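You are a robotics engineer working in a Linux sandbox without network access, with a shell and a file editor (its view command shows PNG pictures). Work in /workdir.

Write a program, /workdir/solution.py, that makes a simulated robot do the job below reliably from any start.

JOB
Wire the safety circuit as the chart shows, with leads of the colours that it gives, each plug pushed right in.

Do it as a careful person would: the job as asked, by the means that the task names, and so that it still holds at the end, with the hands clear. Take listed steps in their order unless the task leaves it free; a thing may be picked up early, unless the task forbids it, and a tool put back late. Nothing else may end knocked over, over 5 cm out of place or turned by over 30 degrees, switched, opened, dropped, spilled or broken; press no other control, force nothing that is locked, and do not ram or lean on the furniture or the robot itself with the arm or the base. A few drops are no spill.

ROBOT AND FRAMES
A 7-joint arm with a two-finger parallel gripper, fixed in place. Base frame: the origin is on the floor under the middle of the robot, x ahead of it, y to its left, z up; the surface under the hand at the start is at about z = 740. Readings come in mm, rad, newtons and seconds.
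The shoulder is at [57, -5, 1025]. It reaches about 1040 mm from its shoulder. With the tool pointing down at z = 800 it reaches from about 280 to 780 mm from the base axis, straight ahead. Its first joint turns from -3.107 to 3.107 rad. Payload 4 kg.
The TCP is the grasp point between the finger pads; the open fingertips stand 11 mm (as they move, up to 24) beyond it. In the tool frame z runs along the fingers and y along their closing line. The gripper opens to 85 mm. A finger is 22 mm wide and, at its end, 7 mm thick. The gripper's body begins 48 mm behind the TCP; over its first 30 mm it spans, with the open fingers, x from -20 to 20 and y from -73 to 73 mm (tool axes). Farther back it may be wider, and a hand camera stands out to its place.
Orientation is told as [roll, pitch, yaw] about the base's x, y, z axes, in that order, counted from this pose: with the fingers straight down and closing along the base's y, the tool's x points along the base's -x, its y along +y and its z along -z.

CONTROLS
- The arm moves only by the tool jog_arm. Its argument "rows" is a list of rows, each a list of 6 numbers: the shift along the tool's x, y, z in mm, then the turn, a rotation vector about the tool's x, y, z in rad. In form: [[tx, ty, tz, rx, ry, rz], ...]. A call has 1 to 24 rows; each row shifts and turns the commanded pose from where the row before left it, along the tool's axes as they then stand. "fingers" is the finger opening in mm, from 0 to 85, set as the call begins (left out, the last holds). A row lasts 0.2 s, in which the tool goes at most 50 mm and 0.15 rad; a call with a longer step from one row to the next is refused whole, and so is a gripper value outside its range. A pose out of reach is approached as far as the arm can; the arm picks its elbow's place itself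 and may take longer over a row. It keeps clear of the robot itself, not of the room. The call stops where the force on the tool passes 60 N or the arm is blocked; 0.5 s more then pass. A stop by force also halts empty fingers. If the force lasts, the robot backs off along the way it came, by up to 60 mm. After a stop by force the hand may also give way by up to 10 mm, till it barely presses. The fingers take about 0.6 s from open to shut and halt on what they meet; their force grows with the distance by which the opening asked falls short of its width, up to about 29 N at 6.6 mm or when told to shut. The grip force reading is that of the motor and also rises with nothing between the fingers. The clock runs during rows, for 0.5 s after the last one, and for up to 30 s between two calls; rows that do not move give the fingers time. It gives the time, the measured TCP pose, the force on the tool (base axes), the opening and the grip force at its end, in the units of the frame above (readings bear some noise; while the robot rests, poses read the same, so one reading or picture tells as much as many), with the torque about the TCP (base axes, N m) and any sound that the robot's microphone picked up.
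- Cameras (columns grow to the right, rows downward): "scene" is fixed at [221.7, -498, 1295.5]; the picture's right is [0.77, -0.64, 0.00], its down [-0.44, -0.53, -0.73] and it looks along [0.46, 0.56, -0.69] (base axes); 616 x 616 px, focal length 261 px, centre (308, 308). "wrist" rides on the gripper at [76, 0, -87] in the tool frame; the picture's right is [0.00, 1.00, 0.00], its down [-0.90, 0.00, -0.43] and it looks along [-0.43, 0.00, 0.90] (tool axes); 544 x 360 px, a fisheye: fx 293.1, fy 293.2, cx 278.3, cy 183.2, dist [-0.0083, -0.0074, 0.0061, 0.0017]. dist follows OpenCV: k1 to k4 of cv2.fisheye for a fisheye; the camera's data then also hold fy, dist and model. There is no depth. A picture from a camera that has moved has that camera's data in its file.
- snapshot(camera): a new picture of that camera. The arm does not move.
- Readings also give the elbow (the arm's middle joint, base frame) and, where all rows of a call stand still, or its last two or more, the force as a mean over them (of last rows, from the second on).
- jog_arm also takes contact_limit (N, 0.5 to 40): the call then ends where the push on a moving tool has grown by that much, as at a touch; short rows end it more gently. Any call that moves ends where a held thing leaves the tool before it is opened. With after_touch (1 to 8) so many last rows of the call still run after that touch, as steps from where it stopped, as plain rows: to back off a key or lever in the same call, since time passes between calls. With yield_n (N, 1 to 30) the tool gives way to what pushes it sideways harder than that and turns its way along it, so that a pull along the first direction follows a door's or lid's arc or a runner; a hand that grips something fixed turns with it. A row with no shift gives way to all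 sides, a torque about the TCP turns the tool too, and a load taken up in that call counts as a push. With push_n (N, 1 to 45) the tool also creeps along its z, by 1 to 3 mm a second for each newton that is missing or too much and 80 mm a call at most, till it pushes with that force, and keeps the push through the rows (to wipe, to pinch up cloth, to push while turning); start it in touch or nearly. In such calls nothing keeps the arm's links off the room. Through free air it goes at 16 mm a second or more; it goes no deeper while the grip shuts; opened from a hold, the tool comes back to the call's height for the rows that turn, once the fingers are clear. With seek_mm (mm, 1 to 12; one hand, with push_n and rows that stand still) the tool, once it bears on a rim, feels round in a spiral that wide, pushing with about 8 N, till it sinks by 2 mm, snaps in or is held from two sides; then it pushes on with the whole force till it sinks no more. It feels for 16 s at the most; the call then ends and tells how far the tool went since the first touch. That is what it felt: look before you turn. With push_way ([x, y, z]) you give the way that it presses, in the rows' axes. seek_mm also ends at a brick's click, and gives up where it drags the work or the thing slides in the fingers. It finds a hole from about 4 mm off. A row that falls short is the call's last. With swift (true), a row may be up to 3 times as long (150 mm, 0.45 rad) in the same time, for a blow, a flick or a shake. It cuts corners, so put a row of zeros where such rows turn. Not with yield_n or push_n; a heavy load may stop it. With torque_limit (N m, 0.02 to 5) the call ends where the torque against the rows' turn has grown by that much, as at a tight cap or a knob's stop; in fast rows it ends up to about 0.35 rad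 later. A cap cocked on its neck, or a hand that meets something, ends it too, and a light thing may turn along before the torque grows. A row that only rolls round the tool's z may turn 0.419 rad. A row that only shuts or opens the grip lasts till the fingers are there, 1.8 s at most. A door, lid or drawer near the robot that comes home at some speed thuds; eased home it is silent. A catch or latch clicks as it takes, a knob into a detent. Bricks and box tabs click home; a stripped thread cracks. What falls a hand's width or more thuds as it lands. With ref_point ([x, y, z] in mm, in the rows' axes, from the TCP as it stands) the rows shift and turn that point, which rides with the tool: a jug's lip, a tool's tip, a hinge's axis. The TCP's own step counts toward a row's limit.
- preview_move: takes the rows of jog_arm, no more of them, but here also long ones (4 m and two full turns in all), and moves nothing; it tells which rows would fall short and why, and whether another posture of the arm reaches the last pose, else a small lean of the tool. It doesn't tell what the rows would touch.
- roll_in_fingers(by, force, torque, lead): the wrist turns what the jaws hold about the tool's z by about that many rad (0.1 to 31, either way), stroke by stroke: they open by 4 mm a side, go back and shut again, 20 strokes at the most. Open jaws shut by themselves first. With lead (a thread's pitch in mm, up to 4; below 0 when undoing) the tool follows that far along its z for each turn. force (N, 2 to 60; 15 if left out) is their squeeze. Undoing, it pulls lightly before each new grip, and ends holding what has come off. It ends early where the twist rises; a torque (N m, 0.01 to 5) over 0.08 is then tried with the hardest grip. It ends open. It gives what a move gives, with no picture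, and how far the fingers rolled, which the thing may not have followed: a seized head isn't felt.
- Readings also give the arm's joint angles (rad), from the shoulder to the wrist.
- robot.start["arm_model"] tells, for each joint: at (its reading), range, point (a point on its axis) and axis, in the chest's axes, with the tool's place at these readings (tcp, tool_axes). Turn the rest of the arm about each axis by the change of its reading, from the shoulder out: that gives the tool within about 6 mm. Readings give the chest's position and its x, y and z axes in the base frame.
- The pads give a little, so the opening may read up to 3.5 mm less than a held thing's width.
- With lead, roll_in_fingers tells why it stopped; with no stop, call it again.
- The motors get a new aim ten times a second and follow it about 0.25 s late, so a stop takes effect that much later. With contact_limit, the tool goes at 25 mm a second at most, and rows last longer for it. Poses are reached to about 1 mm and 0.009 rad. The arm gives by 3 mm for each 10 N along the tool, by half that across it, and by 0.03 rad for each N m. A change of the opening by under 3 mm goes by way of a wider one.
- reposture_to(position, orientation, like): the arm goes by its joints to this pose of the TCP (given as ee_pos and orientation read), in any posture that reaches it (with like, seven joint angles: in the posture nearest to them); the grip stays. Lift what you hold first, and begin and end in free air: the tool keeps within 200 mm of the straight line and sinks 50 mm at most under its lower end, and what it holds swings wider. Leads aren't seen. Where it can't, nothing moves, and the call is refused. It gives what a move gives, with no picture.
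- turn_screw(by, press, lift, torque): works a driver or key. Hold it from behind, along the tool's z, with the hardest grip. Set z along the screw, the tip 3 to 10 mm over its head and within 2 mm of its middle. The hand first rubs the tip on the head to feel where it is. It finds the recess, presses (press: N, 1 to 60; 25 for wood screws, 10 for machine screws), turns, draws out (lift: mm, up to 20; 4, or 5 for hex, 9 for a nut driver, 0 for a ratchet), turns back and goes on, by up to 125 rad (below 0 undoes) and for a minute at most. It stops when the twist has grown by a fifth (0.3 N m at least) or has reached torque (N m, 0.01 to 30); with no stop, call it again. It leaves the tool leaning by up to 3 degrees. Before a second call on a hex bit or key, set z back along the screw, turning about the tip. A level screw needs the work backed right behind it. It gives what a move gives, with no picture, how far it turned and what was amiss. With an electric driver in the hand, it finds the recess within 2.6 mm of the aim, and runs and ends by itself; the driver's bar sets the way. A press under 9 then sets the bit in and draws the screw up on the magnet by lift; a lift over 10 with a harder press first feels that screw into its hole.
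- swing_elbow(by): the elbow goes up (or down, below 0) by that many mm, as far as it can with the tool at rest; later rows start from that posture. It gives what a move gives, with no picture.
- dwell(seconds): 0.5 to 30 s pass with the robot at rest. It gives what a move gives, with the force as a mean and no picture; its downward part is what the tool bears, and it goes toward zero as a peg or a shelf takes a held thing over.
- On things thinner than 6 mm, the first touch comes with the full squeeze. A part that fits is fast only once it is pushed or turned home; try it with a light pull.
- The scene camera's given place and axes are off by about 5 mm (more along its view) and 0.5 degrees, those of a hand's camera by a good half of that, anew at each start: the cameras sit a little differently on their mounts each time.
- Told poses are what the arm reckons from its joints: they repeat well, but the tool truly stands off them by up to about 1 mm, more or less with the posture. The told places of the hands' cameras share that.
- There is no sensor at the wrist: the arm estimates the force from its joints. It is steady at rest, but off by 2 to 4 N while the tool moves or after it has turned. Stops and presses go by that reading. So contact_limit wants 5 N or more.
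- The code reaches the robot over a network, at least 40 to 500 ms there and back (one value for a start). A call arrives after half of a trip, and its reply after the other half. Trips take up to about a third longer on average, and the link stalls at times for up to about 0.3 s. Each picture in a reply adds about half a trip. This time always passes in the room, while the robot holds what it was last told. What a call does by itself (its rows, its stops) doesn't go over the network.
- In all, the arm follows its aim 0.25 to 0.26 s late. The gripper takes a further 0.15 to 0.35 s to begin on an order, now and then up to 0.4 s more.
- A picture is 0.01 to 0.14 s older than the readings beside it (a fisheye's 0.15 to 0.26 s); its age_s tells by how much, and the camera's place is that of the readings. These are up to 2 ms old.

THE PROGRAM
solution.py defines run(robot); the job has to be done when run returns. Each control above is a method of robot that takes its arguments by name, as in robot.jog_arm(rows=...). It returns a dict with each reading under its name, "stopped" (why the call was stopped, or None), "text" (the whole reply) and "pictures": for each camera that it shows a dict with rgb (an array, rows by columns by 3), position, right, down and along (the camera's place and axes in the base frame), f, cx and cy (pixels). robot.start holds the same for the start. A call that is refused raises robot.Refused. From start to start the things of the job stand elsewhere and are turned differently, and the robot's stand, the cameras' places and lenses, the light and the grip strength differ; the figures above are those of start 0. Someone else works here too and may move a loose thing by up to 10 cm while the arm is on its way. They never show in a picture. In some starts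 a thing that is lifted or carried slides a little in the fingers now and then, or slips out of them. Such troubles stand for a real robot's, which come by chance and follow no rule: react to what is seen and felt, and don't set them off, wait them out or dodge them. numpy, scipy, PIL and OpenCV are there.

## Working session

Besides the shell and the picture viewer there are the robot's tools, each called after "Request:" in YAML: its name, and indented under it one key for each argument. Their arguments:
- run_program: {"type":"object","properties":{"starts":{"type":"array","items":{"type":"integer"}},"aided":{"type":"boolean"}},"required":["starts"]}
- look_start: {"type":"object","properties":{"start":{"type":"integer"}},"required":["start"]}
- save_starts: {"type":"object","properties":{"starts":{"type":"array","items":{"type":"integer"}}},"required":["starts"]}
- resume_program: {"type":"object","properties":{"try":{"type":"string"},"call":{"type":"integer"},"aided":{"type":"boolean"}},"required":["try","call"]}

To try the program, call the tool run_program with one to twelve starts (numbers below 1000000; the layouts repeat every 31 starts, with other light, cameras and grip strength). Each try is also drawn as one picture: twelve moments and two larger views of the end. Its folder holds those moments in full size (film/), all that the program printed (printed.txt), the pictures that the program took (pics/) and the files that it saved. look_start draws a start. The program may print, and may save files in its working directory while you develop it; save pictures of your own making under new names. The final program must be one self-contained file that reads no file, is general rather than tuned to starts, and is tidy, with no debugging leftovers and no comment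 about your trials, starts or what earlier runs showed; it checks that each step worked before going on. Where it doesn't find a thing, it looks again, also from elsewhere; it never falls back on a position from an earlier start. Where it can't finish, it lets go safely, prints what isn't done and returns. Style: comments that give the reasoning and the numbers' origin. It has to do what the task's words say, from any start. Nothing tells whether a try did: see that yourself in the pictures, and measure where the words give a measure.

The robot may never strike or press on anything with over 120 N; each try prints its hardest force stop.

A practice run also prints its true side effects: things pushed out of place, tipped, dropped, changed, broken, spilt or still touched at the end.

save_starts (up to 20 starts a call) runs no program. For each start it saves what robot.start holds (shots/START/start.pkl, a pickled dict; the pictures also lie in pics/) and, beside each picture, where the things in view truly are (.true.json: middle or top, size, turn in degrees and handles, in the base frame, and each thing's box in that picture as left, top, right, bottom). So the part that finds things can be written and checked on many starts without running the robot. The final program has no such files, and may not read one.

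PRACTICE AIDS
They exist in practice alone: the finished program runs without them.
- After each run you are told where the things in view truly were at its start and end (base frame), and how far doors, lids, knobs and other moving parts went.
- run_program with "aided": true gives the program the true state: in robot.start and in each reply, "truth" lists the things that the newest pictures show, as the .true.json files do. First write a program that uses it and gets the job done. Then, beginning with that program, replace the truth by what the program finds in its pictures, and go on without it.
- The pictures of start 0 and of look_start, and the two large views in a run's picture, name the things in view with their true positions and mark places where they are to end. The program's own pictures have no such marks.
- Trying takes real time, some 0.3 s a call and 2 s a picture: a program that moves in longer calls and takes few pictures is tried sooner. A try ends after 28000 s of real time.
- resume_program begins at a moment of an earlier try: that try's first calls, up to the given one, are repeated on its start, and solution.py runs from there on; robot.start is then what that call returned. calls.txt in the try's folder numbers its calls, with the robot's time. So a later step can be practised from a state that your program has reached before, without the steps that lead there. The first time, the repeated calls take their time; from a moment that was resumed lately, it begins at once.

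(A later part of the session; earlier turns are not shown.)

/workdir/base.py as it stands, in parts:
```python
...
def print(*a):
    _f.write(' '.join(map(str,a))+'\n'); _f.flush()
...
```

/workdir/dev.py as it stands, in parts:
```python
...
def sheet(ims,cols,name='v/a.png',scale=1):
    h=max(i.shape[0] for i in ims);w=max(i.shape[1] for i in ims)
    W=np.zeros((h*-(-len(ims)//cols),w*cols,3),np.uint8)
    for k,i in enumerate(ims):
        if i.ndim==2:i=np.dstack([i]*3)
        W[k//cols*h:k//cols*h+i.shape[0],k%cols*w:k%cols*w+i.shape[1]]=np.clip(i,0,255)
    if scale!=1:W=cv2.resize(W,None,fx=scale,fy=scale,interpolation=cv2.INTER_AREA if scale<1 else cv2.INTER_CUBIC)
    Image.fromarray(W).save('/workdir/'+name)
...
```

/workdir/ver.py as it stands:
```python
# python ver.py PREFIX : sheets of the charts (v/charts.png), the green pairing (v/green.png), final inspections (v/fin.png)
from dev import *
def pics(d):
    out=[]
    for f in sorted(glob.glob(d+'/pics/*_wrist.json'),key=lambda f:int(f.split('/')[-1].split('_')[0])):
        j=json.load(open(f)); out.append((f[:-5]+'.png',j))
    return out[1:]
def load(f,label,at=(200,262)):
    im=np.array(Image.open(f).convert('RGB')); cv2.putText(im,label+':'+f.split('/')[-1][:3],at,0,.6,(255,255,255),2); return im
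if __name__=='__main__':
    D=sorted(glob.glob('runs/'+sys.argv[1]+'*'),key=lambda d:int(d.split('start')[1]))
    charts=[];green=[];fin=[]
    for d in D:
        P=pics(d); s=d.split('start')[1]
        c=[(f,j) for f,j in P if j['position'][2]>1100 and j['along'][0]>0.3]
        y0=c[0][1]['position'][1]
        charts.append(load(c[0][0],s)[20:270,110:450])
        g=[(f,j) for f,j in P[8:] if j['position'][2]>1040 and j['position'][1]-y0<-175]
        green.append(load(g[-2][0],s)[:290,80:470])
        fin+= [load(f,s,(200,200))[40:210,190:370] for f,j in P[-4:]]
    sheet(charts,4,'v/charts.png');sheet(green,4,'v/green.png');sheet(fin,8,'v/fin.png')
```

View /workdir/v/a.png

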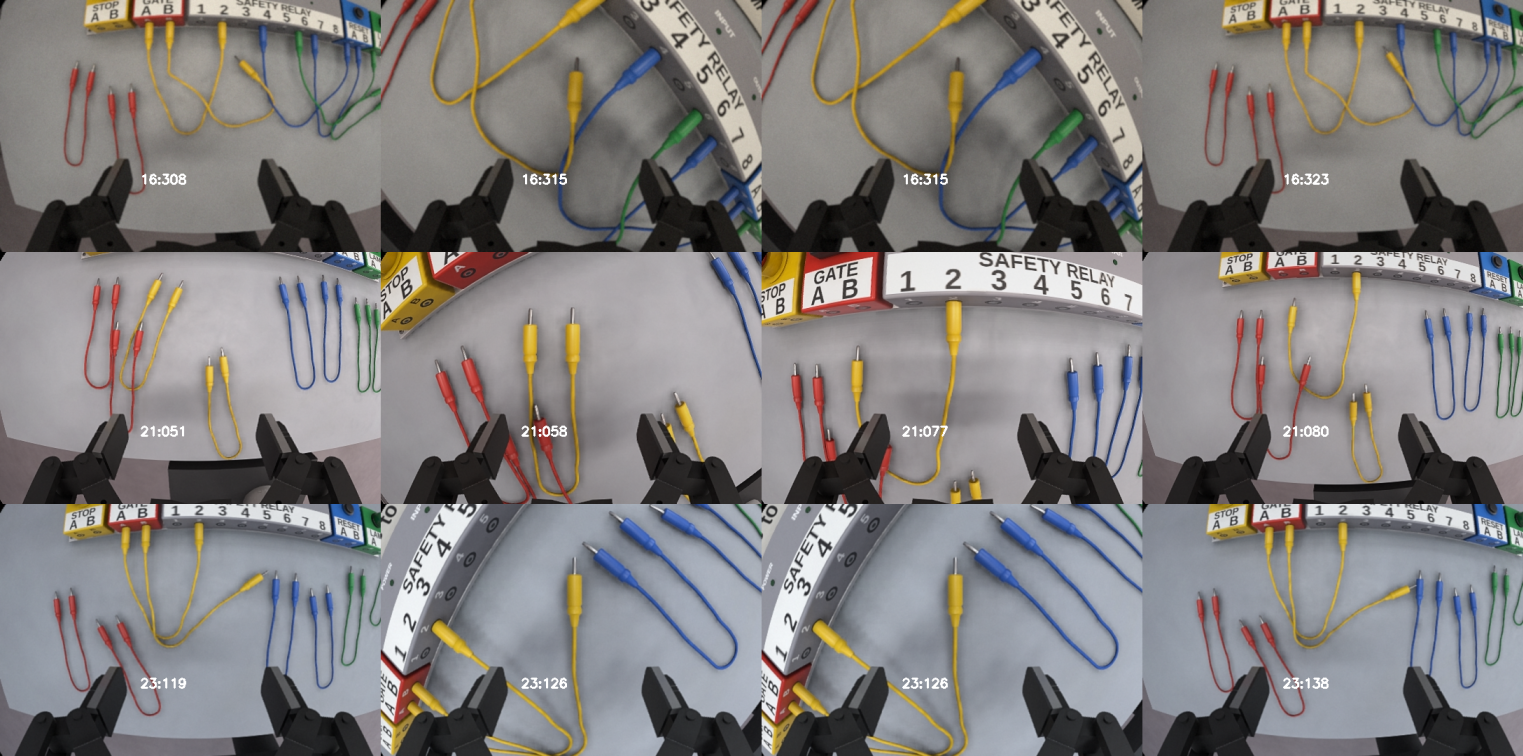

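Request:
run_program:
  starts: [26,27,28,29,30,1234,5871,20456,77777,314159,500003,861122]

```text
start 26: the program ran to its end; ended at 1428 s after 772 calls; force stops 0; side effects: none; picture: runs/015_start26/film.png
truly, at the start (base frame, mm): red lead middle [462.0, 342.0, 743.0]; red plug middle [568.0, 385.0, 746.0], turned -78.0 degrees; red plug middle [576.0, 346.0, 746.0], turned -78.0 degrees; red lead middle [449.0, 228.0, 745.0]; red plug middle [547.0, 286.0, 746.0], turned -70.0 degrees; red plug middle [562.0, 246.0, 746.0], turned -72.0 degrees; yellow lead middle [442.0, 196.0, 744.0]; yellow plug middle [562.0, 188.0, 746.0], turned -99.0 degrees; yellow plug middle [542.0, 153.0, 746.0], turned -101.0 degrees; yellow lead middle [439.0, -5.0, 743.0]; yellow plug middle [548.0, 28.0, 746.0], turned -83.0 degrees; yellow plug middle [553.0, -11.0, 746.0], turned -83.0 degrees; blue lead middle [465.0, -86.0, 743.0]; blue plug middle [580.0, -74.0, 746.0], turned -94.0 degrees; blue plug middle [577.0, -114.0, 746.0], turned -94.0 degrees; blue lead middle [405.0, -198.0, 744.0]
truly, at the end (base frame, mm): red lead middle [528.0, 202.0, 760.0]; red plug middle [630.0, 289.0, 774.0], turned -90.0 degrees; red plug middle [630.0, 119.0, 774.0], turned -90.0 degrees; red lead middle [534.0, 152.0, 759.0]; red plug middle [630.0, 255.0, 774.0], turned -90.0 degrees; red plug middle [630.0, 51.0, 774.0], turned -90.0 degrees; yellow lead middle [522.0, 143.0, 757.0]; yellow plug middle [630.0, 202.0, 774.0], turned -90.0 degrees; yellow plug middle [630.0, 85.0, 774.0], turned -90.0 degrees; yellow lead middle [530.0, 77.0, 759.0]; yellow plug middle [630.0, 168.0, 774.0], turned -90.0 degrees; yellow plug middle [630.0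, -17.0, 774.0], turned -90.0 degrees; blue lead middle [529.0, -74.0, 759.0]; blue plug middle [630.0, 17.0, 774.0], turned -90.0 degrees; blue plug middle [631.0, -168.0, 774.0], turned -90.0 degrees; blue lead middle [529.0, -149.0, 766.0]
With a blue lead, the hand did not get there.
With a green lead, the pin did not find the socket.
With a green lead, neither the plug nor its cable can be gripped.
With a green lead, the fingers did not shut on what they went for.
With a green lead, the fingers did not shut on what they went for.
With a green lead, the plug is no longer where it was seen.
With a green lead, not all green plugs were found.
With a green lead, neither the plug nor its cable can be gripped.
With a green lead, neither the plug nor its cable can be gripped.
With a green lead, the fingers did not shut on what they went for.
With a green lead, the plug is no longer where it was seen.
With a green lead, the fingers did not shut on what they went for.
Not done: green from 6 to LAMP A; green from 8 to LAMP B

start 27: the program ran to its end; ended at 803 s after 458 calls; force stops 0; side effects: none; picture: runs/015_start27/film.png
truly, at the start (base frame, mm): red lead middle [586.0, 534.0, 743.0]; red plug middle [698.0, 555.0, 746.0], turned -90.0 degrees; red plug middle [698.0, 515.0, 746.0], turned -90.0 degrees; red lead middle [429.0, 347.0, 748.0]; red plug middle [534.0, 393.0, 750.0], turned 119.0 degrees; red plug middle [533.0, 357.0, 746.0], turned 87.0 degrees; yellow lead middle [496.0, 378.0, 743.0]; yellow plug middle [608.0, 357.0, 746.0], turned -109.0 degrees; yellow plug middle [594.0, 319.0, 746.0], turned -113.0 degrees; yellow lead middle [475.0, 155.0, 743.0]; yellow plug middle [581.0, 198.0, 746.0], turned -79.0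 degrees; yellow plug middle [589.0, 158.0, 746.0], turned -79.0 degrees; blue lead middle [456.0, 63.0, 745.0]; blue plug middle [559.0, 111.0, 746.0], turned -78.0 degrees; blue plug middle [574.0, 64.0, 746.0], turned -82.0 degrees; blue lead middle [499.0, 14.0, 743.0]
truly, at the end (base frame, mm): red lead middle [577.0, 352.0, 760.0]; red plug middle [680.0, 439.0, 774.0], turned -90.0 degrees; red plug middle [680.0, 269.0, 774.0], turned -91.0 degrees; red lead middle [583.0, 303.0, 762.0]; red plug middle [680.0, 201.0, 774.0], turned 90.0 degrees; red plug middle [680.0, 405.0, 774.0], turned 90.0 degrees; yellow lead middle [575.0, 286.0, 756.0]; yellow plug middle [680.0, 352.0, 774.0], turned -90.0 degrees; yellow plug middle [680.0, 235.0, 774.0], turned -90.0 degrees; yellow lead middle [579.0, 227.0, 760.0]; yellow plug middle [680.0, 318.0, 774.0], turned -90.0 degrees; yellow plug middle [680.0, 133.0, 774.0], turned -90.0 degrees; blue lead middle [579.0, 73.0, 762.0]; blue plug middle [680.0, 167.0, 774.0], turned -90.0 degrees; blue plug middle [680.0, -18.0, 774.0], turned -90.0 degrees; blue lead middle [572.0, 8.0, 757.0]
With a yellow lead, the plug cannot be pushed home the way that it is held.
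All wires are made, and each plug was seen to be right in.

start 28: the program ran to its end; ended at 780 s after 448 calls; force stops 0; side effects: none; picture: runs/015_start28/film.png
truly, at the start (base frame, mm): red lead middle [481.0, 350.0, 743.0]; red plug middle [595.0, 343.0, 746.0], turned -104.0 degrees; red plug middle [585.0, 304.0, 746.0], turned -104.0 degrees; red lead middle [464.0, 201.0, 743.0]; red plug middle [574.0, 235.0, 746.0], turned -83.0 degrees; red plug middle [579.0, 195.0, 746.0], turned -83.0 degrees; yellow lead middle [477.0, 90.0, 743.0]; yellow plug middle [587.0, 121.0, 746.0], turned -82.0 degrees; yellow plug middle [591.0, 82.0, 746.0], turned -87.0 degrees; yellow lead middle [478.0, 15.0, 743.0]; yellow plug middle [589.0, -9.0, 746.0], turned -110.0 degrees; yellow plug middle [575.0, -47.0, 746.0], turned -114.0 degrees; blue lead middle [530.0, -150.0, 743.0]; blue plug middle [638.0, -113.0, 746.0], turned -81.0 degrees; blue plug middle [645.0, -152.0, 746.0], turned -81.0 degrees; blue lead middle [477.0, -219.0, 743.0]
truly, at the end (base frame, mm): red lead middle [577.0, 152.0, 762.0]; red plug middle [680.0, 239.0, 774.0], turned -90.0 degrees; red plug middle [680.0, 69.0, 774.0], turned -90.0 degrees; red lead middle [583.0, 102.0, 763.0]; red plug middle [680.0, 205.0, 774.0], turned -90.0 degrees; red plug middle [680.0, 1.0, 774.0], turned -90.0 degrees; yellow lead middle [572.0, 93.0, 758.0]; yellow plug middle [680.0, 152.0, 774.0], turned -90.0 degrees; yellow plug middle [680.0, 35.0, 774.0], turned -90.0 degrees; yellow lead middle [579.0, 27.0, 762.0]; yellow plug middle [680.0, 118.0, 774.0], turned -90.0 degrees; yellow plug middle [681.0, -67.0, 774.0], turned -90.0 degrees; blue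 lead middle [579.0, -124.0, 760.0]; blue plug middle [680.0, -33.0, 774.0], turned -90.0 degrees; blue plug middle [681.0, -218.0, 774.0], turned -90.0 degrees; blue lead middle [572.0, -192.0, 758.0]
With a green lead, the plug cannot be pushed home the way that it is held.
All wires are made, and each plug was seen to be right in.

start 29: the program ran to its end; ended at 919 s after 495 calls; force stops 0; side effects: none; picture: runs/015_start29/film.png
truly, at the start (base frame, mm): red lead middle [429.0, 409.0, 743.0]; red plug middle [534.0, 454.0, 746.0], turned -78.0 degrees; red plug middle [539.0, 423.0, 746.0], turned -71.0 degrees; red lead middle [483.0, 400.0, 745.0]; red plug middle [593.0, 370.0, 746.0], turned -116.0 degrees; red plug middle [576.0, 334.0, 746.0], turned -116.0 degrees; yellow lead middle [418.0, 292.0, 743.0]; yellow plug middle [532.0, 284.0, 746.0], turned -104.0 degrees; yellow plug middle [523.0, 245.0, 746.0], turned -104.0 degrees; yellow lead middle [438.0, 156.0, 743.0]; yellow plug middle [554.0, 169.0, 746.0], turned -88.0 degrees; yellow plug middle [546.0, 135.0, 746.0], turned -92.0 degrees; blue lead middle [472.0, 66.0, 743.0]; blue plug middle [583.0, 45.0, 746.0], turned -108.0 degrees; blue plug middle [574.0, 7.0, 746.0], turned -113.0 degrees; blue lead middle [475.0, -55.0, 743.0]
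truly, at the end (base frame, mm): red lead middle [528.0, 302.0, 759.0]; red plug middle [630.0, 389.0, 774.0], turned -90.0 degrees; red plug middle [630.0, 219.0, 774.0], turned -90.0 degrees; red lead middle [532.0, 253.0, 763.0]; red plug middle [630.0, 355.0, 774.0], turned -90.0 degrees; red plug middle [630.0, 151.0, 774.0], turned -90.0 degrees; yellow lead middle [522.0, 243.0, 758.0]; yellow plug middle [630.0, 302.0, 774.0], turned -90.0 degrees; yellow plug middle [630.0, 185.0, 774.0], turned -90.0 degrees; yellow lead middle [530.0, 178.0, 762.0]; yellow plug middle [630.0, 268.0, 774.0], turned -90.0 degrees; yellow plug middle [630.0, 83.0, 774.0], turned -90.0 degrees; blue lead middle [529.0, 25.0, 761.0]; blue plug middle [630.0, 117.0, 774.0], turned -90.0 degrees; blue plug middle [631.0, -68.0, 774.0], turned -90.0 degrees; blue lead middle [522.0, -43.0, 757.0]
All wires are made, and each plug was seen to be right in.

start 30: the program ran to its end; ended at 911 s after 525 calls; force stops 0; side effects: none; picture: runs/015_start30/film.png
truly, at the start (base frame, mm): red lead middle [499.0, 375.0, 743.0]; red plug middle [613.0, 365.0, 746.0], turned -105.0 degrees; red plug middle [602.0, 327.0, 746.0], turned -105.0 degrees; red lead middle [435.0, 144.0, 743.0]; red plug middle [547.0, 165.0, 746.0], turned -89.0 degrees; red plug middle [547.0, 125.0, 746.0], turned -89.0 degrees; yellow lead middle [539.0, 283.0, 743.0]; yellow plug middle [644.0, 237.0, 746.0], turned -125.0 degrees; yellow plug middle [621.0, 204.0, 746.0], turned -124.0 degrees; yellow lead middle [454.0, 34.0, 743.0]; yellow plug middle [568.0, 36.0, 746.0], turned -99.0 degrees; yellow plug middle [562.0, -4.0, 746.0], turned -99.0 degrees; blue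 lead middle [457.0, -67.0, 743.0]; blue plug middle [571.0, -56.0, 746.0], turned -95.0 degrees; blue plug middle [568.0, -96.0, 746.0], turned -95.0 degrees; blue lead middle [457.0, -131.0, 743.0]
truly, at the end (base frame, mm): red lead middle [578.0, 203.0, 759.0]; red plug middle [680.0, 289.0, 774.0], turned -90.0 degrees; red plug middle [680.0, 119.0, 774.0], turned -90.0 degrees; red lead middle [587.0, 163.0, 765.0]; red plug middle [680.0, 255.0, 774.0], turned -90.0 degrees; red plug middle [680.0, 51.0, 774.0], turned -90.0 degrees; yellow lead middle [572.0, 143.0, 758.0]; yellow plug middle [680.0, 202.0, 774.0], turned -90.0 degrees; yellow plug middle [680.0, 85.0, 774.0], turned -90.0 degrees; yellow lead middle [580.0, 76.0, 758.0]; yellow plug middle [680.0, 168.0, 774.0], turned -90.0 degrees; yellow plug middle [680.0, -17.0, 774.0], turned -90.0 degrees; blue lead middle [579.0, -76.0, 762.0]; blue plug middle [680.0, 17.0, 774.0], turned -90.0 degrees; blue plug middle [681.0, -168.0, 774.0], turned -90.0 degrees; blue lead middle [572.0, -143.0, 757.0]
All wires are made, and each plug was seen to be right in.

start 1234: the program ran to its end; ended at 1039 s after 519 calls; force stops 0; side effects: none; picture: runs/015_start1234/film.png
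truly, at the start (base frame, mm): red lead middle [556.0, 393.0, 743.0]; red plug middle [667.0, 420.0, 746.0], turned -86.0 degrees; red plug middle [669.0, 380.0, 746.0], turned -86.0 degrees; red lead middle [448.0, 248.0, 743.0]; red plug middle [561.0, 269.0, 746.0], turned -90.0 degrees; red plug middle [561.0, 229.0, 746.0], turned -90.0 degrees; yellow lead middle [488.0, 133.0, 745.0]; yellow plug middle [587.0, 190.0, 746.0], turned -69.0 degrees; yellow plug middle [600.0, 155.0, 747.0], turned -69.0 degrees; yellow lead middle [491.0, 115.0, 745.0]; yellow plug middle [601.0, 89.0, 746.0], turned -116.0 degrees; yellow plug middle [588.0, 51.0, 746.0], turned -113.0 degrees; blue lead middle [483.0, -90.0, 743.0]; blue plug middle [593.0, -57.0, 746.0], turned -83.0 degrees; blue plug middle [598.0, -96.0, 746.0], turned -83.0 degrees; blue lead middle [530.0, -208.0, 744.0]
truly, at the end (base frame, mm): red lead middle [578.0, 204.0, 758.0]; red plug middle [680.0, 289.0, 774.0], turned -90.0 degrees; red plug middle [680.0, 119.0, 774.0], turned -90.0 degrees; red lead middle [584.0, 152.0, 757.0]; red plug middle [680.0, 255.0, 774.0], turned -90.0 degrees; red plug middle [680.0, 51.0, 774.0], turned -90.0 degrees; yellow lead middle [591.0, 126.0, 765.0]; yellow plug middle [680.0, 202.0, 774.0], turned -90.0 degrees; yellow plug middle [680.0, 85.0, 774.0], turned -90.0 degrees; yellow lead middle [596.0, 76.0, 770.0]; yellow plug middle [680.0, 168.0, 774.0], turned -89.0 degrees; yellow plug middle [680.0, -17.0, 774.0], turned 90.0 degrees; blue lead middle [578.0, -73.0, 771.0]; blue plug middle [680.0, 17.0, 774.0], turned -90.0 degrees; blue plug middle [681.0, -168.0, 774.0], turned -90.0 degrees; blue lead middle [587.0, -123.0, 762.0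]
All wires are made, and each plug was seen to be right in.

start 5871: the program ran to its end; ended at 784 s after 464 calls; force stops 0; side effects: none; picture: runs/015_start5871/film.png
truly, at the start (base frame, mm): red lead middle [422.0, 550.0, 743.0]; red plug middle [536.0, 549.0, 746.0], turned -101.0 degrees; red plug middle [529.0, 509.0, 746.0], turned -101.0 degrees; red lead middle [459.0, 383.0, 743.0]; red plug middle [572.0, 404.0, 746.0], turned -89.0 degrees; red plug middle [572.0, 364.0, 746.0], turned -89.0 degrees; yellow lead middle [430.0, 296.0, 743.0]; yellow plug middle [540.0, 326.0, 746.0], turned -85.0 degrees; yellow plug middle [544.0, 286.0, 746.0], turned -85.0 degrees; yellow lead middle [431.0, 183.0, 743.0]; yellow plug middle [542.0, 213.0, 746.0], turned -86.0 degrees; yellow plug middle [545.0, 173.0, 746.0], turned -86.0 degrees; blue lead middle [428.0, 97.0, 743.0]; blue plug middle [540.0, 125.0, 746.0], turned -86.0 degrees; blue plug middle [543.0, 85.0, 746.0], turned -86.0 degrees; blue lead middle [402.0, -9.0, 743.0]
truly, at the end (base frame, mm): red lead middle [527.0, 353.0, 760.0]; red plug middle [630.0, 439.0, 774.0], turned -90.0 degrees; red plug middle [630.0, 269.0, 774.0], turned -90.0 degrees; red lead middle [535.0, 306.0, 764.0]; red plug middle [630.0, 405.0, 774.0], turned -90.0 degrees; red plug middle [630.0, 201.0, 774.0], turned -90.0 degrees; yellow lead middle [522.0, 293.0, 757.0]; yellow plug middle [630.0, 352.0, 774.0], turned -90.0 degrees; yellow plug middle [630.0, 235.0, 774.0], turned -90.0 degrees; yellow lead middle [530.0, 227.0, 758.0]; yellow plug middle [630.0, 318.0, 774.0], turned -90.0 degrees; yellow plug middle [630.0, 133.0, 774.0], turned -90.0 degrees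; blue lead middle [529.0, 74.0, 761.0]; blue plug middle [630.0, 167.0, 774.0], turned -90.0 degrees; blue plug middle [630.0, -18.0, 774.0], turned -90.0 degrees; blue lead middle [522.0, 9.0, 758.0]
All wires are made, and each plug was seen to be right in.

start 20456: the program ran to its end; ended at 885 s after 500 calls; force stops 0; side effects: none; picture: runs/015_start20456/film.png
truly, at the start (base frame, mm): red lead middle [586.0, 534.0, 743.0]; red plug middle [698.0, 555.0, 746.0], turned -90.0 degrees; red plug middle [698.0, 515.0, 746.0], turned -90.0 degrees; red lead middle [429.0, 347.0, 748.0]; red plug middle [534.0, 393.0, 750.0], turned 119.0 degrees; red plug middle [533.0, 357.0, 746.0], turned 87.0 degrees; yellow lead middle [496.0, 378.0, 743.0]; yellow plug middle [608.0, 357.0, 746.0], turned -109.0 degrees; yellow plug middle [594.0, 319.0, 746.0], turned -113.0 degrees; yellow lead middle [475.0, 155.0, 743.0]; yellow plug middle [581.0, 198.0, 746.0], turned -79.0 degrees; yellow plug middle [589.0, 158.0, 746.0], turned -79.0 degrees; blue lead middle [456.0, 63.0, 745.0]; blue plug middle [559.0, 111.0, 746.0], turned -78.0 degrees; blue plug middle [574.0, 64.0, 746.0], turned -82.0 degrees; blue lead middle [499.0, 14.0, 743.0]
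truly, at the end (base frame, mm): red lead middle [577.0, 353.0, 761.0]; red plug middle [680.0, 439.0, 774.0], turned -90.0 degrees; red plug middle [680.0, 269.0, 774.0], turned -90.0 degrees; red lead middle [587.0, 305.0, 765.0]; red plug middle [680.0, 201.0, 774.0], turned 90.0 degrees; red plug middle [680.0, 405.0, 774.0], turned 89.0 degrees; yellow lead middle [572.0, 293.0, 757.0]; yellow plug middle [680.0, 352.0, 774.0], turned -90.0 degrees; yellow plug middle [680.0, 235.0, 774.0], turned -90.0 degrees; yellow lead middle [579.0, 228.0, 761.0]; yellow plug middle [680.0, 318.0, 774.0], turned -90.0 degrees; yellow plug middle [680.0, 133.0, 774.0], turned -90.0 degrees; blue lead middle [578.0, 73.0, 763.0]; blue plug middle [680.0, 167.0, 774.0], turned -90.0 degrees; blue plug middle [680.0, -18.0, 774.0], turned -90.0 degrees; blue lead middle [572.0, 8.0, 758.0]
All wires are made, and each plug was seen to be right in.

start 77777: the program ran to its end; ended at 808 s after 457 calls; force stops 0; side effects: none; picture: runs/015_start77777/film.png
truly, at the start (base frame, mm): red lead middle [429.0, 409.0, 743.0]; red plug middle [535.0, 454.0, 746.0], turned -78.0 degrees; red plug middle [540.0, 422.0, 746.0], turned -71.0 degrees; red lead middle [483.0, 400.0, 745.0]; red plug middle [593.0, 369.0, 746.0], turned -116.0 degrees; red plug middle [576.0, 334.0, 746.0], turned -116.0 degrees; yellow lead middle [418.0, 292.0, 743.0]; yellow plug middle [533.0, 284.0, 746.0], turned -104.0 degrees; yellow plug middle [523.0, 245.0, 746.0], turned -104.0 degrees; yellow lead middle [438.0, 156.0, 743.0]; yellow plug middle [554.0, 169.0, 746.0], turned -88.0 degrees; yellow plug middle [546.0, 135.0, 746.0], turned -92.0 degrees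; blue lead middle [472.0, 65.0, 743.0]; blue plug middle [583.0, 45.0, 746.0], turned -108.0 degrees; blue plug middle [574.0, 7.0, 746.0], turned -113.0 degrees; blue lead middle [475.0, -55.0, 743.0]
truly, at the end (base frame, mm): red lead middle [528.0, 301.0, 759.0]; red plug middle [630.0, 389.0, 774.0], turned -90.0 degrees; red plug middle [630.0, 219.0, 774.0], turned -90.0 degrees; red lead middle [533.0, 251.0, 762.0]; red plug middle [630.0, 355.0, 774.0], turned -90.0 degrees; red plug middle [630.0, 151.0, 774.0], turned -90.0 degrees; yellow lead middle [522.0, 243.0, 758.0]; yellow plug middle [630.0, 302.0, 774.0], turned -90.0 degrees; yellow plug middle [630.0, 185.0, 774.0], turned -90.0 degrees; yellow lead middle [529.0, 178.0, 763.0]; yellow plug middle [630.0, 268.0, 774.0], turned -90.0 degrees; yellow plug middle [630.0, 83.0, 774.0], turned -91.0 degrees; blue lead middle [529.0, 25.0, 762.0]; blue plug middle [630.0, 117.0, 774.0], turned -90.0 degrees; blue plug middle [630.0, -68.0, 774.0], turned -90.0 degrees; blue lead middle [522.0, -43.0, 757.0]
All wires are made, and each plug was seen to be right in.

start 314159: the program ran to its end; ended at 769 s after 432 calls; force stops 0; side effects: none; picture: runs/015_start314159/film.png
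truly, at the start (base frame, mm): red lead middle [459.0, 432.0, 743.0]; red plug middle [570.0, 468.0, 746.0], turned -77.0 degrees; red plug middle [569.0, 434.0, 746.0], turned -79.0 degrees; red lead middle [490.0, 366.0, 743.0]; red plug middle [604.0, 373.0, 746.0], turned -93.0 degrees; red plug middle [599.0, 334.0, 746.0], turned -97.0 degrees; yellow lead middle [524.0, 221.0, 743.0]; yellow plug middle [627.0, 271.0, 746.0], turned -74.0 degrees; yellow plug middle [638.0, 232.0, 746.0], turned -74.0 degrees; yellow lead middle [461.0, 129.0, 743.0]; yellow plug middle [575.0, 132.0, 746.0], turned -99.0 degrees; yellow plug middle [569.0, 92.0, 746.0], turned -99.0 degrees; blue lead middle [468.0, 14.0, 743.0]; blue plug middle [576.0, 52.0, 746.0], turned -80.0 degrees; blue plug middle [583.0, 13.0, 746.0], turned -80.0 degrees; blue lead middle [465.0, -54.0, 743.0]
truly, at the end (base frame, mm): red lead middle [577.0, 302.0, 762.0]; red plug middle [680.0, 389.0, 774.0], turned -90.0 degrees; red plug middle [680.0, 219.0, 774.0], turned -90.0 degrees; red lead middle [582.0, 253.0, 763.0]; red plug middle [680.0, 355.0, 774.0], turned -90.0 degrees; red plug middle [680.0, 151.0, 774.0], turned -90.0 degrees; yellow lead middle [572.0, 243.0, 758.0]; yellow plug middle [680.0, 302.0, 774.0], turned -90.0 degrees; yellow plug middle [680.0, 185.0, 774.0], turned -90.0 degrees; yellow lead middle [579.0, 177.0, 762.0]; yellow plug middle [680.0, 268.0, 774.0], turned -90.0 degrees; yellow plug middle [680.0, 83.0, 774.0], turned -90.0 degrees; blue lead middle [578.0, 24.0, 763.0]; blue plug middle [680.0, 117.0, 774.0], turned -90.0 degrees; blue plug middle [680.0, -68.0, 774.0], turned -90.0 degrees; blue lead middle [572.0, -42.0, 758.0]
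All wires are made, and each plug was seen to be right in.

start 500003: the program ran to its end; ended at 765 s after 434 calls; force stops 0; side effects: none; picture: runs/015_start500003/film.png
truly, at the start (base frame, mm): red lead middle [473.0, 445.0, 743.0]; red plug middle [585.0, 467.0, 746.0], turned -89.0 degrees; red plug middle [585.0, 427.0, 746.0], turned -89.0 degrees; red lead middle [332.0, 266.0, 743.0]; red plug middle [428.0, 328.0, 746.0], turned -67.0 degrees; red plug middle [443.0, 291.0, 746.0], turned -67.0 degrees; yellow lead middle [419.0, 222.0, 743.0]; yellow plug middle [532.0, 241.0, 746.0], turned -91.0 degrees; yellow plug middle [531.0, 201.0, 746.0], turned -91.0 degrees; yellow lead middle [385.0, 48.0, 743.0]; yellow plug middle [492.0, 88.0, 746.0], turned -80.0 degrees; yellow plug middle [499.0, 48.0, 746.0], turned -80.0 degrees; blue lead middle [395.0, -36.0, 743.0]; blue plug middle [507.0, -9.0, 746.0], turned -86.0 degrees; blue plug middle [510.0, -49.0, 746.0], turned -86.0 degrees; blue lead middle [421.0, -133.0, 743.0]
truly, at the end (base frame, mm): red lead middle [478.0, 252.0, 761.0]; red plug middle [580.0, 339.0, 774.0], turned -90.0 degrees; red plug middle [580.0, 169.0, 774.0], turned -90.0 degrees; red lead middle [483.0, 202.0, 762.0]; red plug middle [580.0, 305.0, 774.0], turned -90.0 degrees; red plug middle [580.0, 101.0, 774.0], turned -90.0 degrees; yellow lead middle [473.0, 193.0, 757.0]; yellow plug middle [580.0, 252.0, 774.0], turned -90.0 degrees; yellow plug middle [580.0, 135.0, 774.0], turned -90.0 degrees; yellow lead middle [479.0, 127.0, 761.0]; yellow plug middle [580.0, 218.0, 774.0], turned -90.0 degrees; yellow plug middle [580.0, 33.0, 774.0], turned -90.0 degrees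; blue lead middle [479.0, -22.0, 762.0]; blue plug middle [580.0, 67.0, 774.0], turned -90.0 degrees; blue plug middle [580.0, -118.0, 774.0], turned -91.0 degrees; blue lead middle [472.0, -93.0, 757.0]
All wires are made, and each plug was seen to be right in.

start 861122: the program ran to its end; ended at 727 s after 431 calls; force stops 0; side effects: none; picture: runs/015_start861122/film.png
truly, at the start (base frame, mm): red lead middle [473.0, 445.0, 743.0]; red plug middle [585.0, 467.0, 746.0], turned -89.0 degrees; red plug middle [585.0, 427.0, 746.0], turned -89.0 degrees; red lead middle [332.0, 266.0, 743.0]; red plug middle [428.0, 328.0, 746.0], turned -67.0 degrees; red plug middle [443.0, 291.0, 746.0], turned -67.0 degrees; yellow lead middle [419.0, 222.0, 743.0]; yellow plug middle [532.0, 241.0, 746.0], turned -91.0 degrees; yellow plug middle [531.0, 201.0, 746.0], turned -91.0 degrees; yellow lead middle [385.0, 48.0, 743.0]; yellow plug middle [492.0, 88.0, 746.0], turned -80.0 degrees; yellow plug middle [499.0, 48.0, 746.0], turned -80.0 degrees; blue lead middle [395.0, -36.0, 743.0]; blue plug middle [507.0, -9.0, 746.0], turned -86.0 degrees; blue plug middle [510.0, -49.0, 746.0], turned -86.0 degrees; blue lead middle [421.0, -133.0, 743.0]
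truly, at the end (base frame, mm): red lead middle [478.0, 252.0, 760.0]; red plug middle [580.0, 339.0, 774.0], turned -90.0 degrees; red plug middle [580.0, 169.0, 774.0], turned -90.0 degrees; red lead middle [483.0, 202.0, 762.0]; red plug middle [580.0, 305.0, 774.0], turned -90.0 degrees; red plug middle [580.0, 101.0, 774.0], turned -90.0 degrees; yellow lead middle [472.0, 192.0, 757.0]; yellow plug middle [580.0, 252.0, 774.0], turned -89.0 degrees; yellow plug middle [580.0, 135.0, 774.0], turned -90.0 degrees; yellow lead middle [479.0, 127.0, 761.0]; yellow plug middle [580.0, 218.0, 774.0], turned -90.0 degrees; yellow plug middle [580.0, 33.0, 774.0], turned -90.0 degrees; blue lead middle [479.0, -23.0, 763.0]; blue plug middle [580.0, 67.0, 774.0], turned -90.0 degrees; blue plug middle [580.0, -118.0, 774.0], turned -90.0 degrees; blue lead middle [472.0, -93.0, 757.0]
All wires are made, and each plug was seen to be right in.
```

```bash
cd /workdir && python - <<'EOF'
from ver import *
P=pics('runs/015_start26')
print(' '.join('%s:%d,%d,%d'%(f.split('/')[-1][:3],*j['position']) for f,j in P))
S=[(f,j) for f,j in P[8:] if j['position'][2]>1040 and j['position'][1]<-30]
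print(len(S))
sheet([load(f,'26')[:290,60:490] for f,j in S[:16]],4,'v/a.png',0.9)
EOF
```

```text
004:601,41,1158 006:558,198,920 009:535,59,918 011:557,-1,920 014:538,-61,920 016:559,-200,920 019:672,2,1139 021:513,1,1178 028:478,317,1088 031:464,90,1088 033:482,-122,1088 036:442,-290,1087 039:517,41,929 041:561,268,930 044:538,156,931 055:661,86,885 065:608,86,943 067:531,90,1087 070:617,95,929 072:544,314,930 074:579,204,929 083:660,204,885 094:607,204,943 097:476,317,1087 099:506,352,928 101:651,174,931 104:580,263,930 114:660,52,885 123:607,52,943 125:531,220,1087 127:444,335,930 130:652,237,965 132:548,286,929 139:660,256,886 148:607,256,943 150:533,96,1088 152:532,143,929 154:559,-84,930 156:545,29,929 164:660,169,885 172:608,169,944 175:532,96,1087 177:648,71,935 179:468,-72,930 181:557,-2,930 190:662,-16,884 199:608,-15,943 201:531,220,1088 203:596,234,929 205:545,460,929 208:572,347,929 217:662,121,885 226:608,120,943 228:532,219,1088 231:448,381,929 233:653,278,966 235:549,330,930 242:659,290,885 250:607,291,944 252:481,-121,1088 254:457,-25,929 257:535,-242,930 259:497,-134,930 261:465,-67,930 263:564,-274,928 265:515,-171,930 276:482,-108,1088 278:568,-185,929 280:584,43,931 282:576,-71,929 290:661,18,883 301:608,18,943 303:533,-66,1088 305:516,-208,929 307:637,-10,929 309:576,-109,930 316:662,-166,885 324:610,-165,943 326:532,-73,1088 328:425,-23,930 330:476,-236,930 332:432,-128,931 339:653,-84,888 347:610,-82,943 350:531,-74,1088 352:651,-48,929 354:542,-253,929 356:598,-150,929 364:532,-74,1088 366:650,-48,930 368:547,-255,929 371:599,-152,930 373:453,-199,927 375:579,-7,927 377:516,-103,928 387:533,-74,1088 390:547,-168,930 392:363,-28,929 394:453,-100,929 401:650,-200,891 410:609,-200,943 412:441,-288,1087 414:459,-318,928 416:655,-201,936 418:557,-259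,929 427:660,-51,885 431:628,-49,898 437:628,-49,902 441:626,-50,896 445:628,-46,899 450:627,-52,899 455:627,-49,904 468:432,-200,1090 470:303,-136,929 473:521,-163,929 475:408,-150,930 481:668,-252,879 489:609,-253,943 491:531,-198,1088 494:467,-222,929 496:660,-188,971 498:581,-215,929 500:609,-360,928 502:673,-140,928 504:641,-250,928 508:533,-279,1088 510:466,-221,930 512:661,-188,969 514:581,-214,930 516:483,-292,927 518:656,-141,932 521:570,-216,928 529:531,-278,1088 531:477,-323,929 533:587,-121,930 535:533,-222,930 537:418,-227,928 539:634,-146,932 541:525,-187,928 551:545,-274,1046 553:548,-337,930 555:404,-160,930 557:475,-249,929 561:532,-295,1088 563:562,-244,1128 565:482,-344,1128 567:501,-295,1089 569:502,-295,1088 571:532,-126,1178 573:532,-357,1178 575:402,-295,1179 589:380,-295,1087 591:406,-304,930 593:554,-130,931 595:480,-218,931 597:401,-124,927 599:618,-207,968 601:510,-166,928 608:383,-281,1087 610:386,-346,930 612:473,-156,930 614:411,-251,930 620:662,-50,885 628:608,-49,943 630:533,-195,1088 633:562,-146,1128 635:483,-246,1128 637:501,-196,1088 639:503,-196,1089 641:531,-27,1178 643:519,28,929 645:598,-186,931 647:558,-79,929 649:471,-176,927 651:657,-42,933 653:564,-108,928 657:530,-195,1088 659:563,-146,1127 661:482,-246,1128 663:501,-195,1088 665:502,-196,1088 667:532,-27,1179 670:521,29,930 672:598,-187,929 674:559,-79,929 685:464,-194,1088 689:366,-129,929 691:581,-49,934 693:473,-89,931 697:429,-87,929 699:656,-133,953 701:543,-108,928 711:382,-199,1088 713:459,-200,929 715:536,16,931 717:497,-92,930 721:403,-199,1088 723:439,-192,929 725:528,17,931 727:483,-87,930 729:530,-3,927 731:411,-180,928 733:458,-93,928 747:366,-200,1088 749:368,-165,929 751:552,-72,929 753:448,-119,929 755:527,8,928 757:474,-215,927 759:500,-103,928 767:608,273,942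 769:607,185,944 771:608,104,943 773:608,35,944 775:608,-15,943 777:608,-83,944 779:609,-183,944 781:532,-90,1088 784:366,-200,1088 791:659,-165,883 799:609,-166,943 801:608,274,941 803:608,187,943 805:607,103,943 807:609,35,943 809:608,-14,943 811:609,-83,943 813:610,-183,943 815:366,-200,1088 817:606,275,944 819:607,185,943 821:608,104,943 823:608,36,944 825:608,-15,943 827:609,-83,943 829:609,-182,942
42
```

View /workdir/v/a.png

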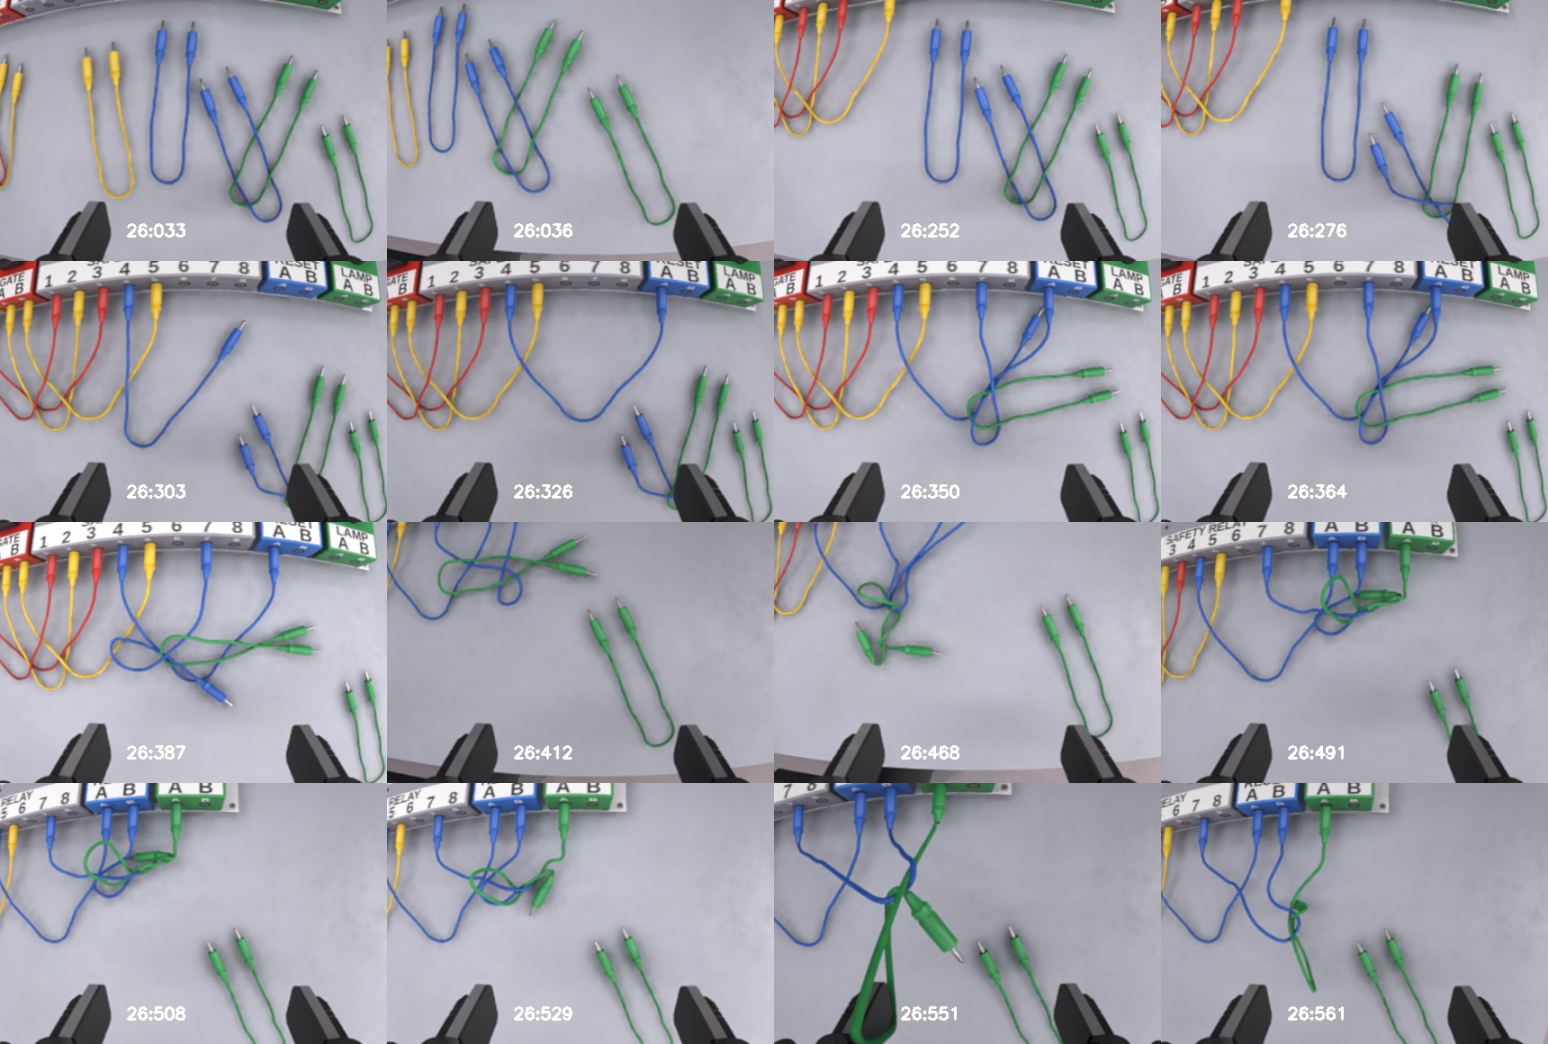

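View /workdir/runs/015_start26/film.png

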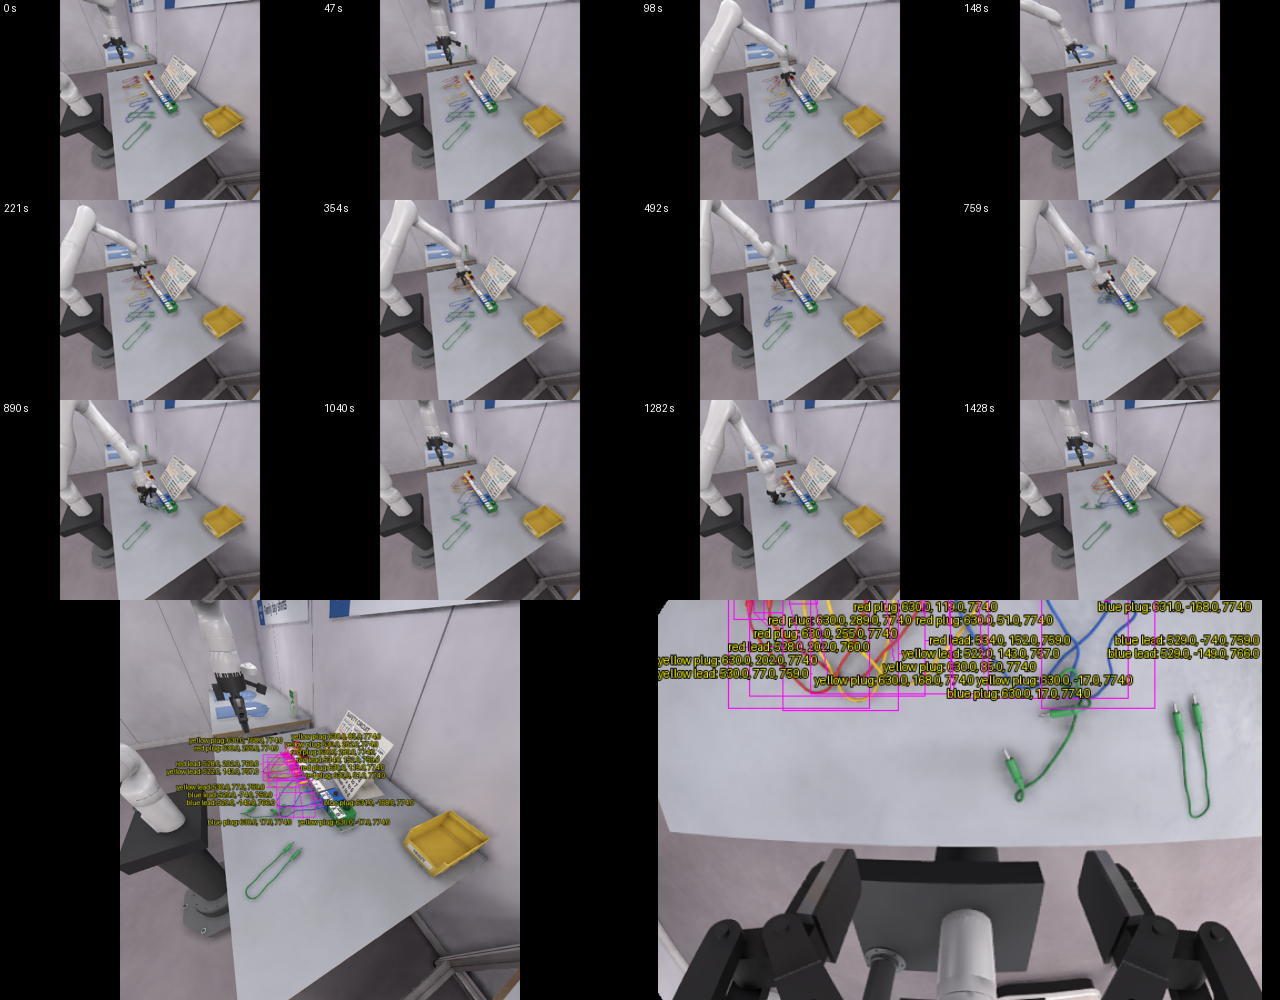

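```bash
cd /workdir && python - <<'EOF'
from ver import *
P={int(f.split('/')[-1][:3]):(f,j) for f,j in pics('runs/015_start26')}
sheet([load(P[i][0],'26',(200,340)) for i in (356,371,377,414,416,418,427,431,455)],3,'v/a.png',0.95)
EOF
sed -n 375,400p runs/015_start26/calls.txt | cut -c1-200
```

```text
375 703.4 s jog_arm
376 704.3 s jog_arm
377 705.9 s jog_arm
378 719.6 s jog_arm
379 719.8 s snapshot
380 721.5 s jog_arm
381 723.7 s jog_arm
382 725.6 s jog_arm
383 725.8 s snapshot
384 727.2 s jog_arm
385 728.4 s jog_arm
386 729.5 s jog_arm
387 731.6 s jog_arm
388 733.5 s jog_arm
389 733.8 s snapshot
390 735.6 s jog_arm
391 737.7 s jog_arm
392 739.6 s jog_arm
393 739.9 s snapshot
394 741.7 s jog_arm
395 743.8 s jog_arm
396 745.8 s jog_arm
397 746.0 s snapshot
398 747.8 s jog_arm
399 748.9 s jog_arm
400 751.1 s jog_arm
```

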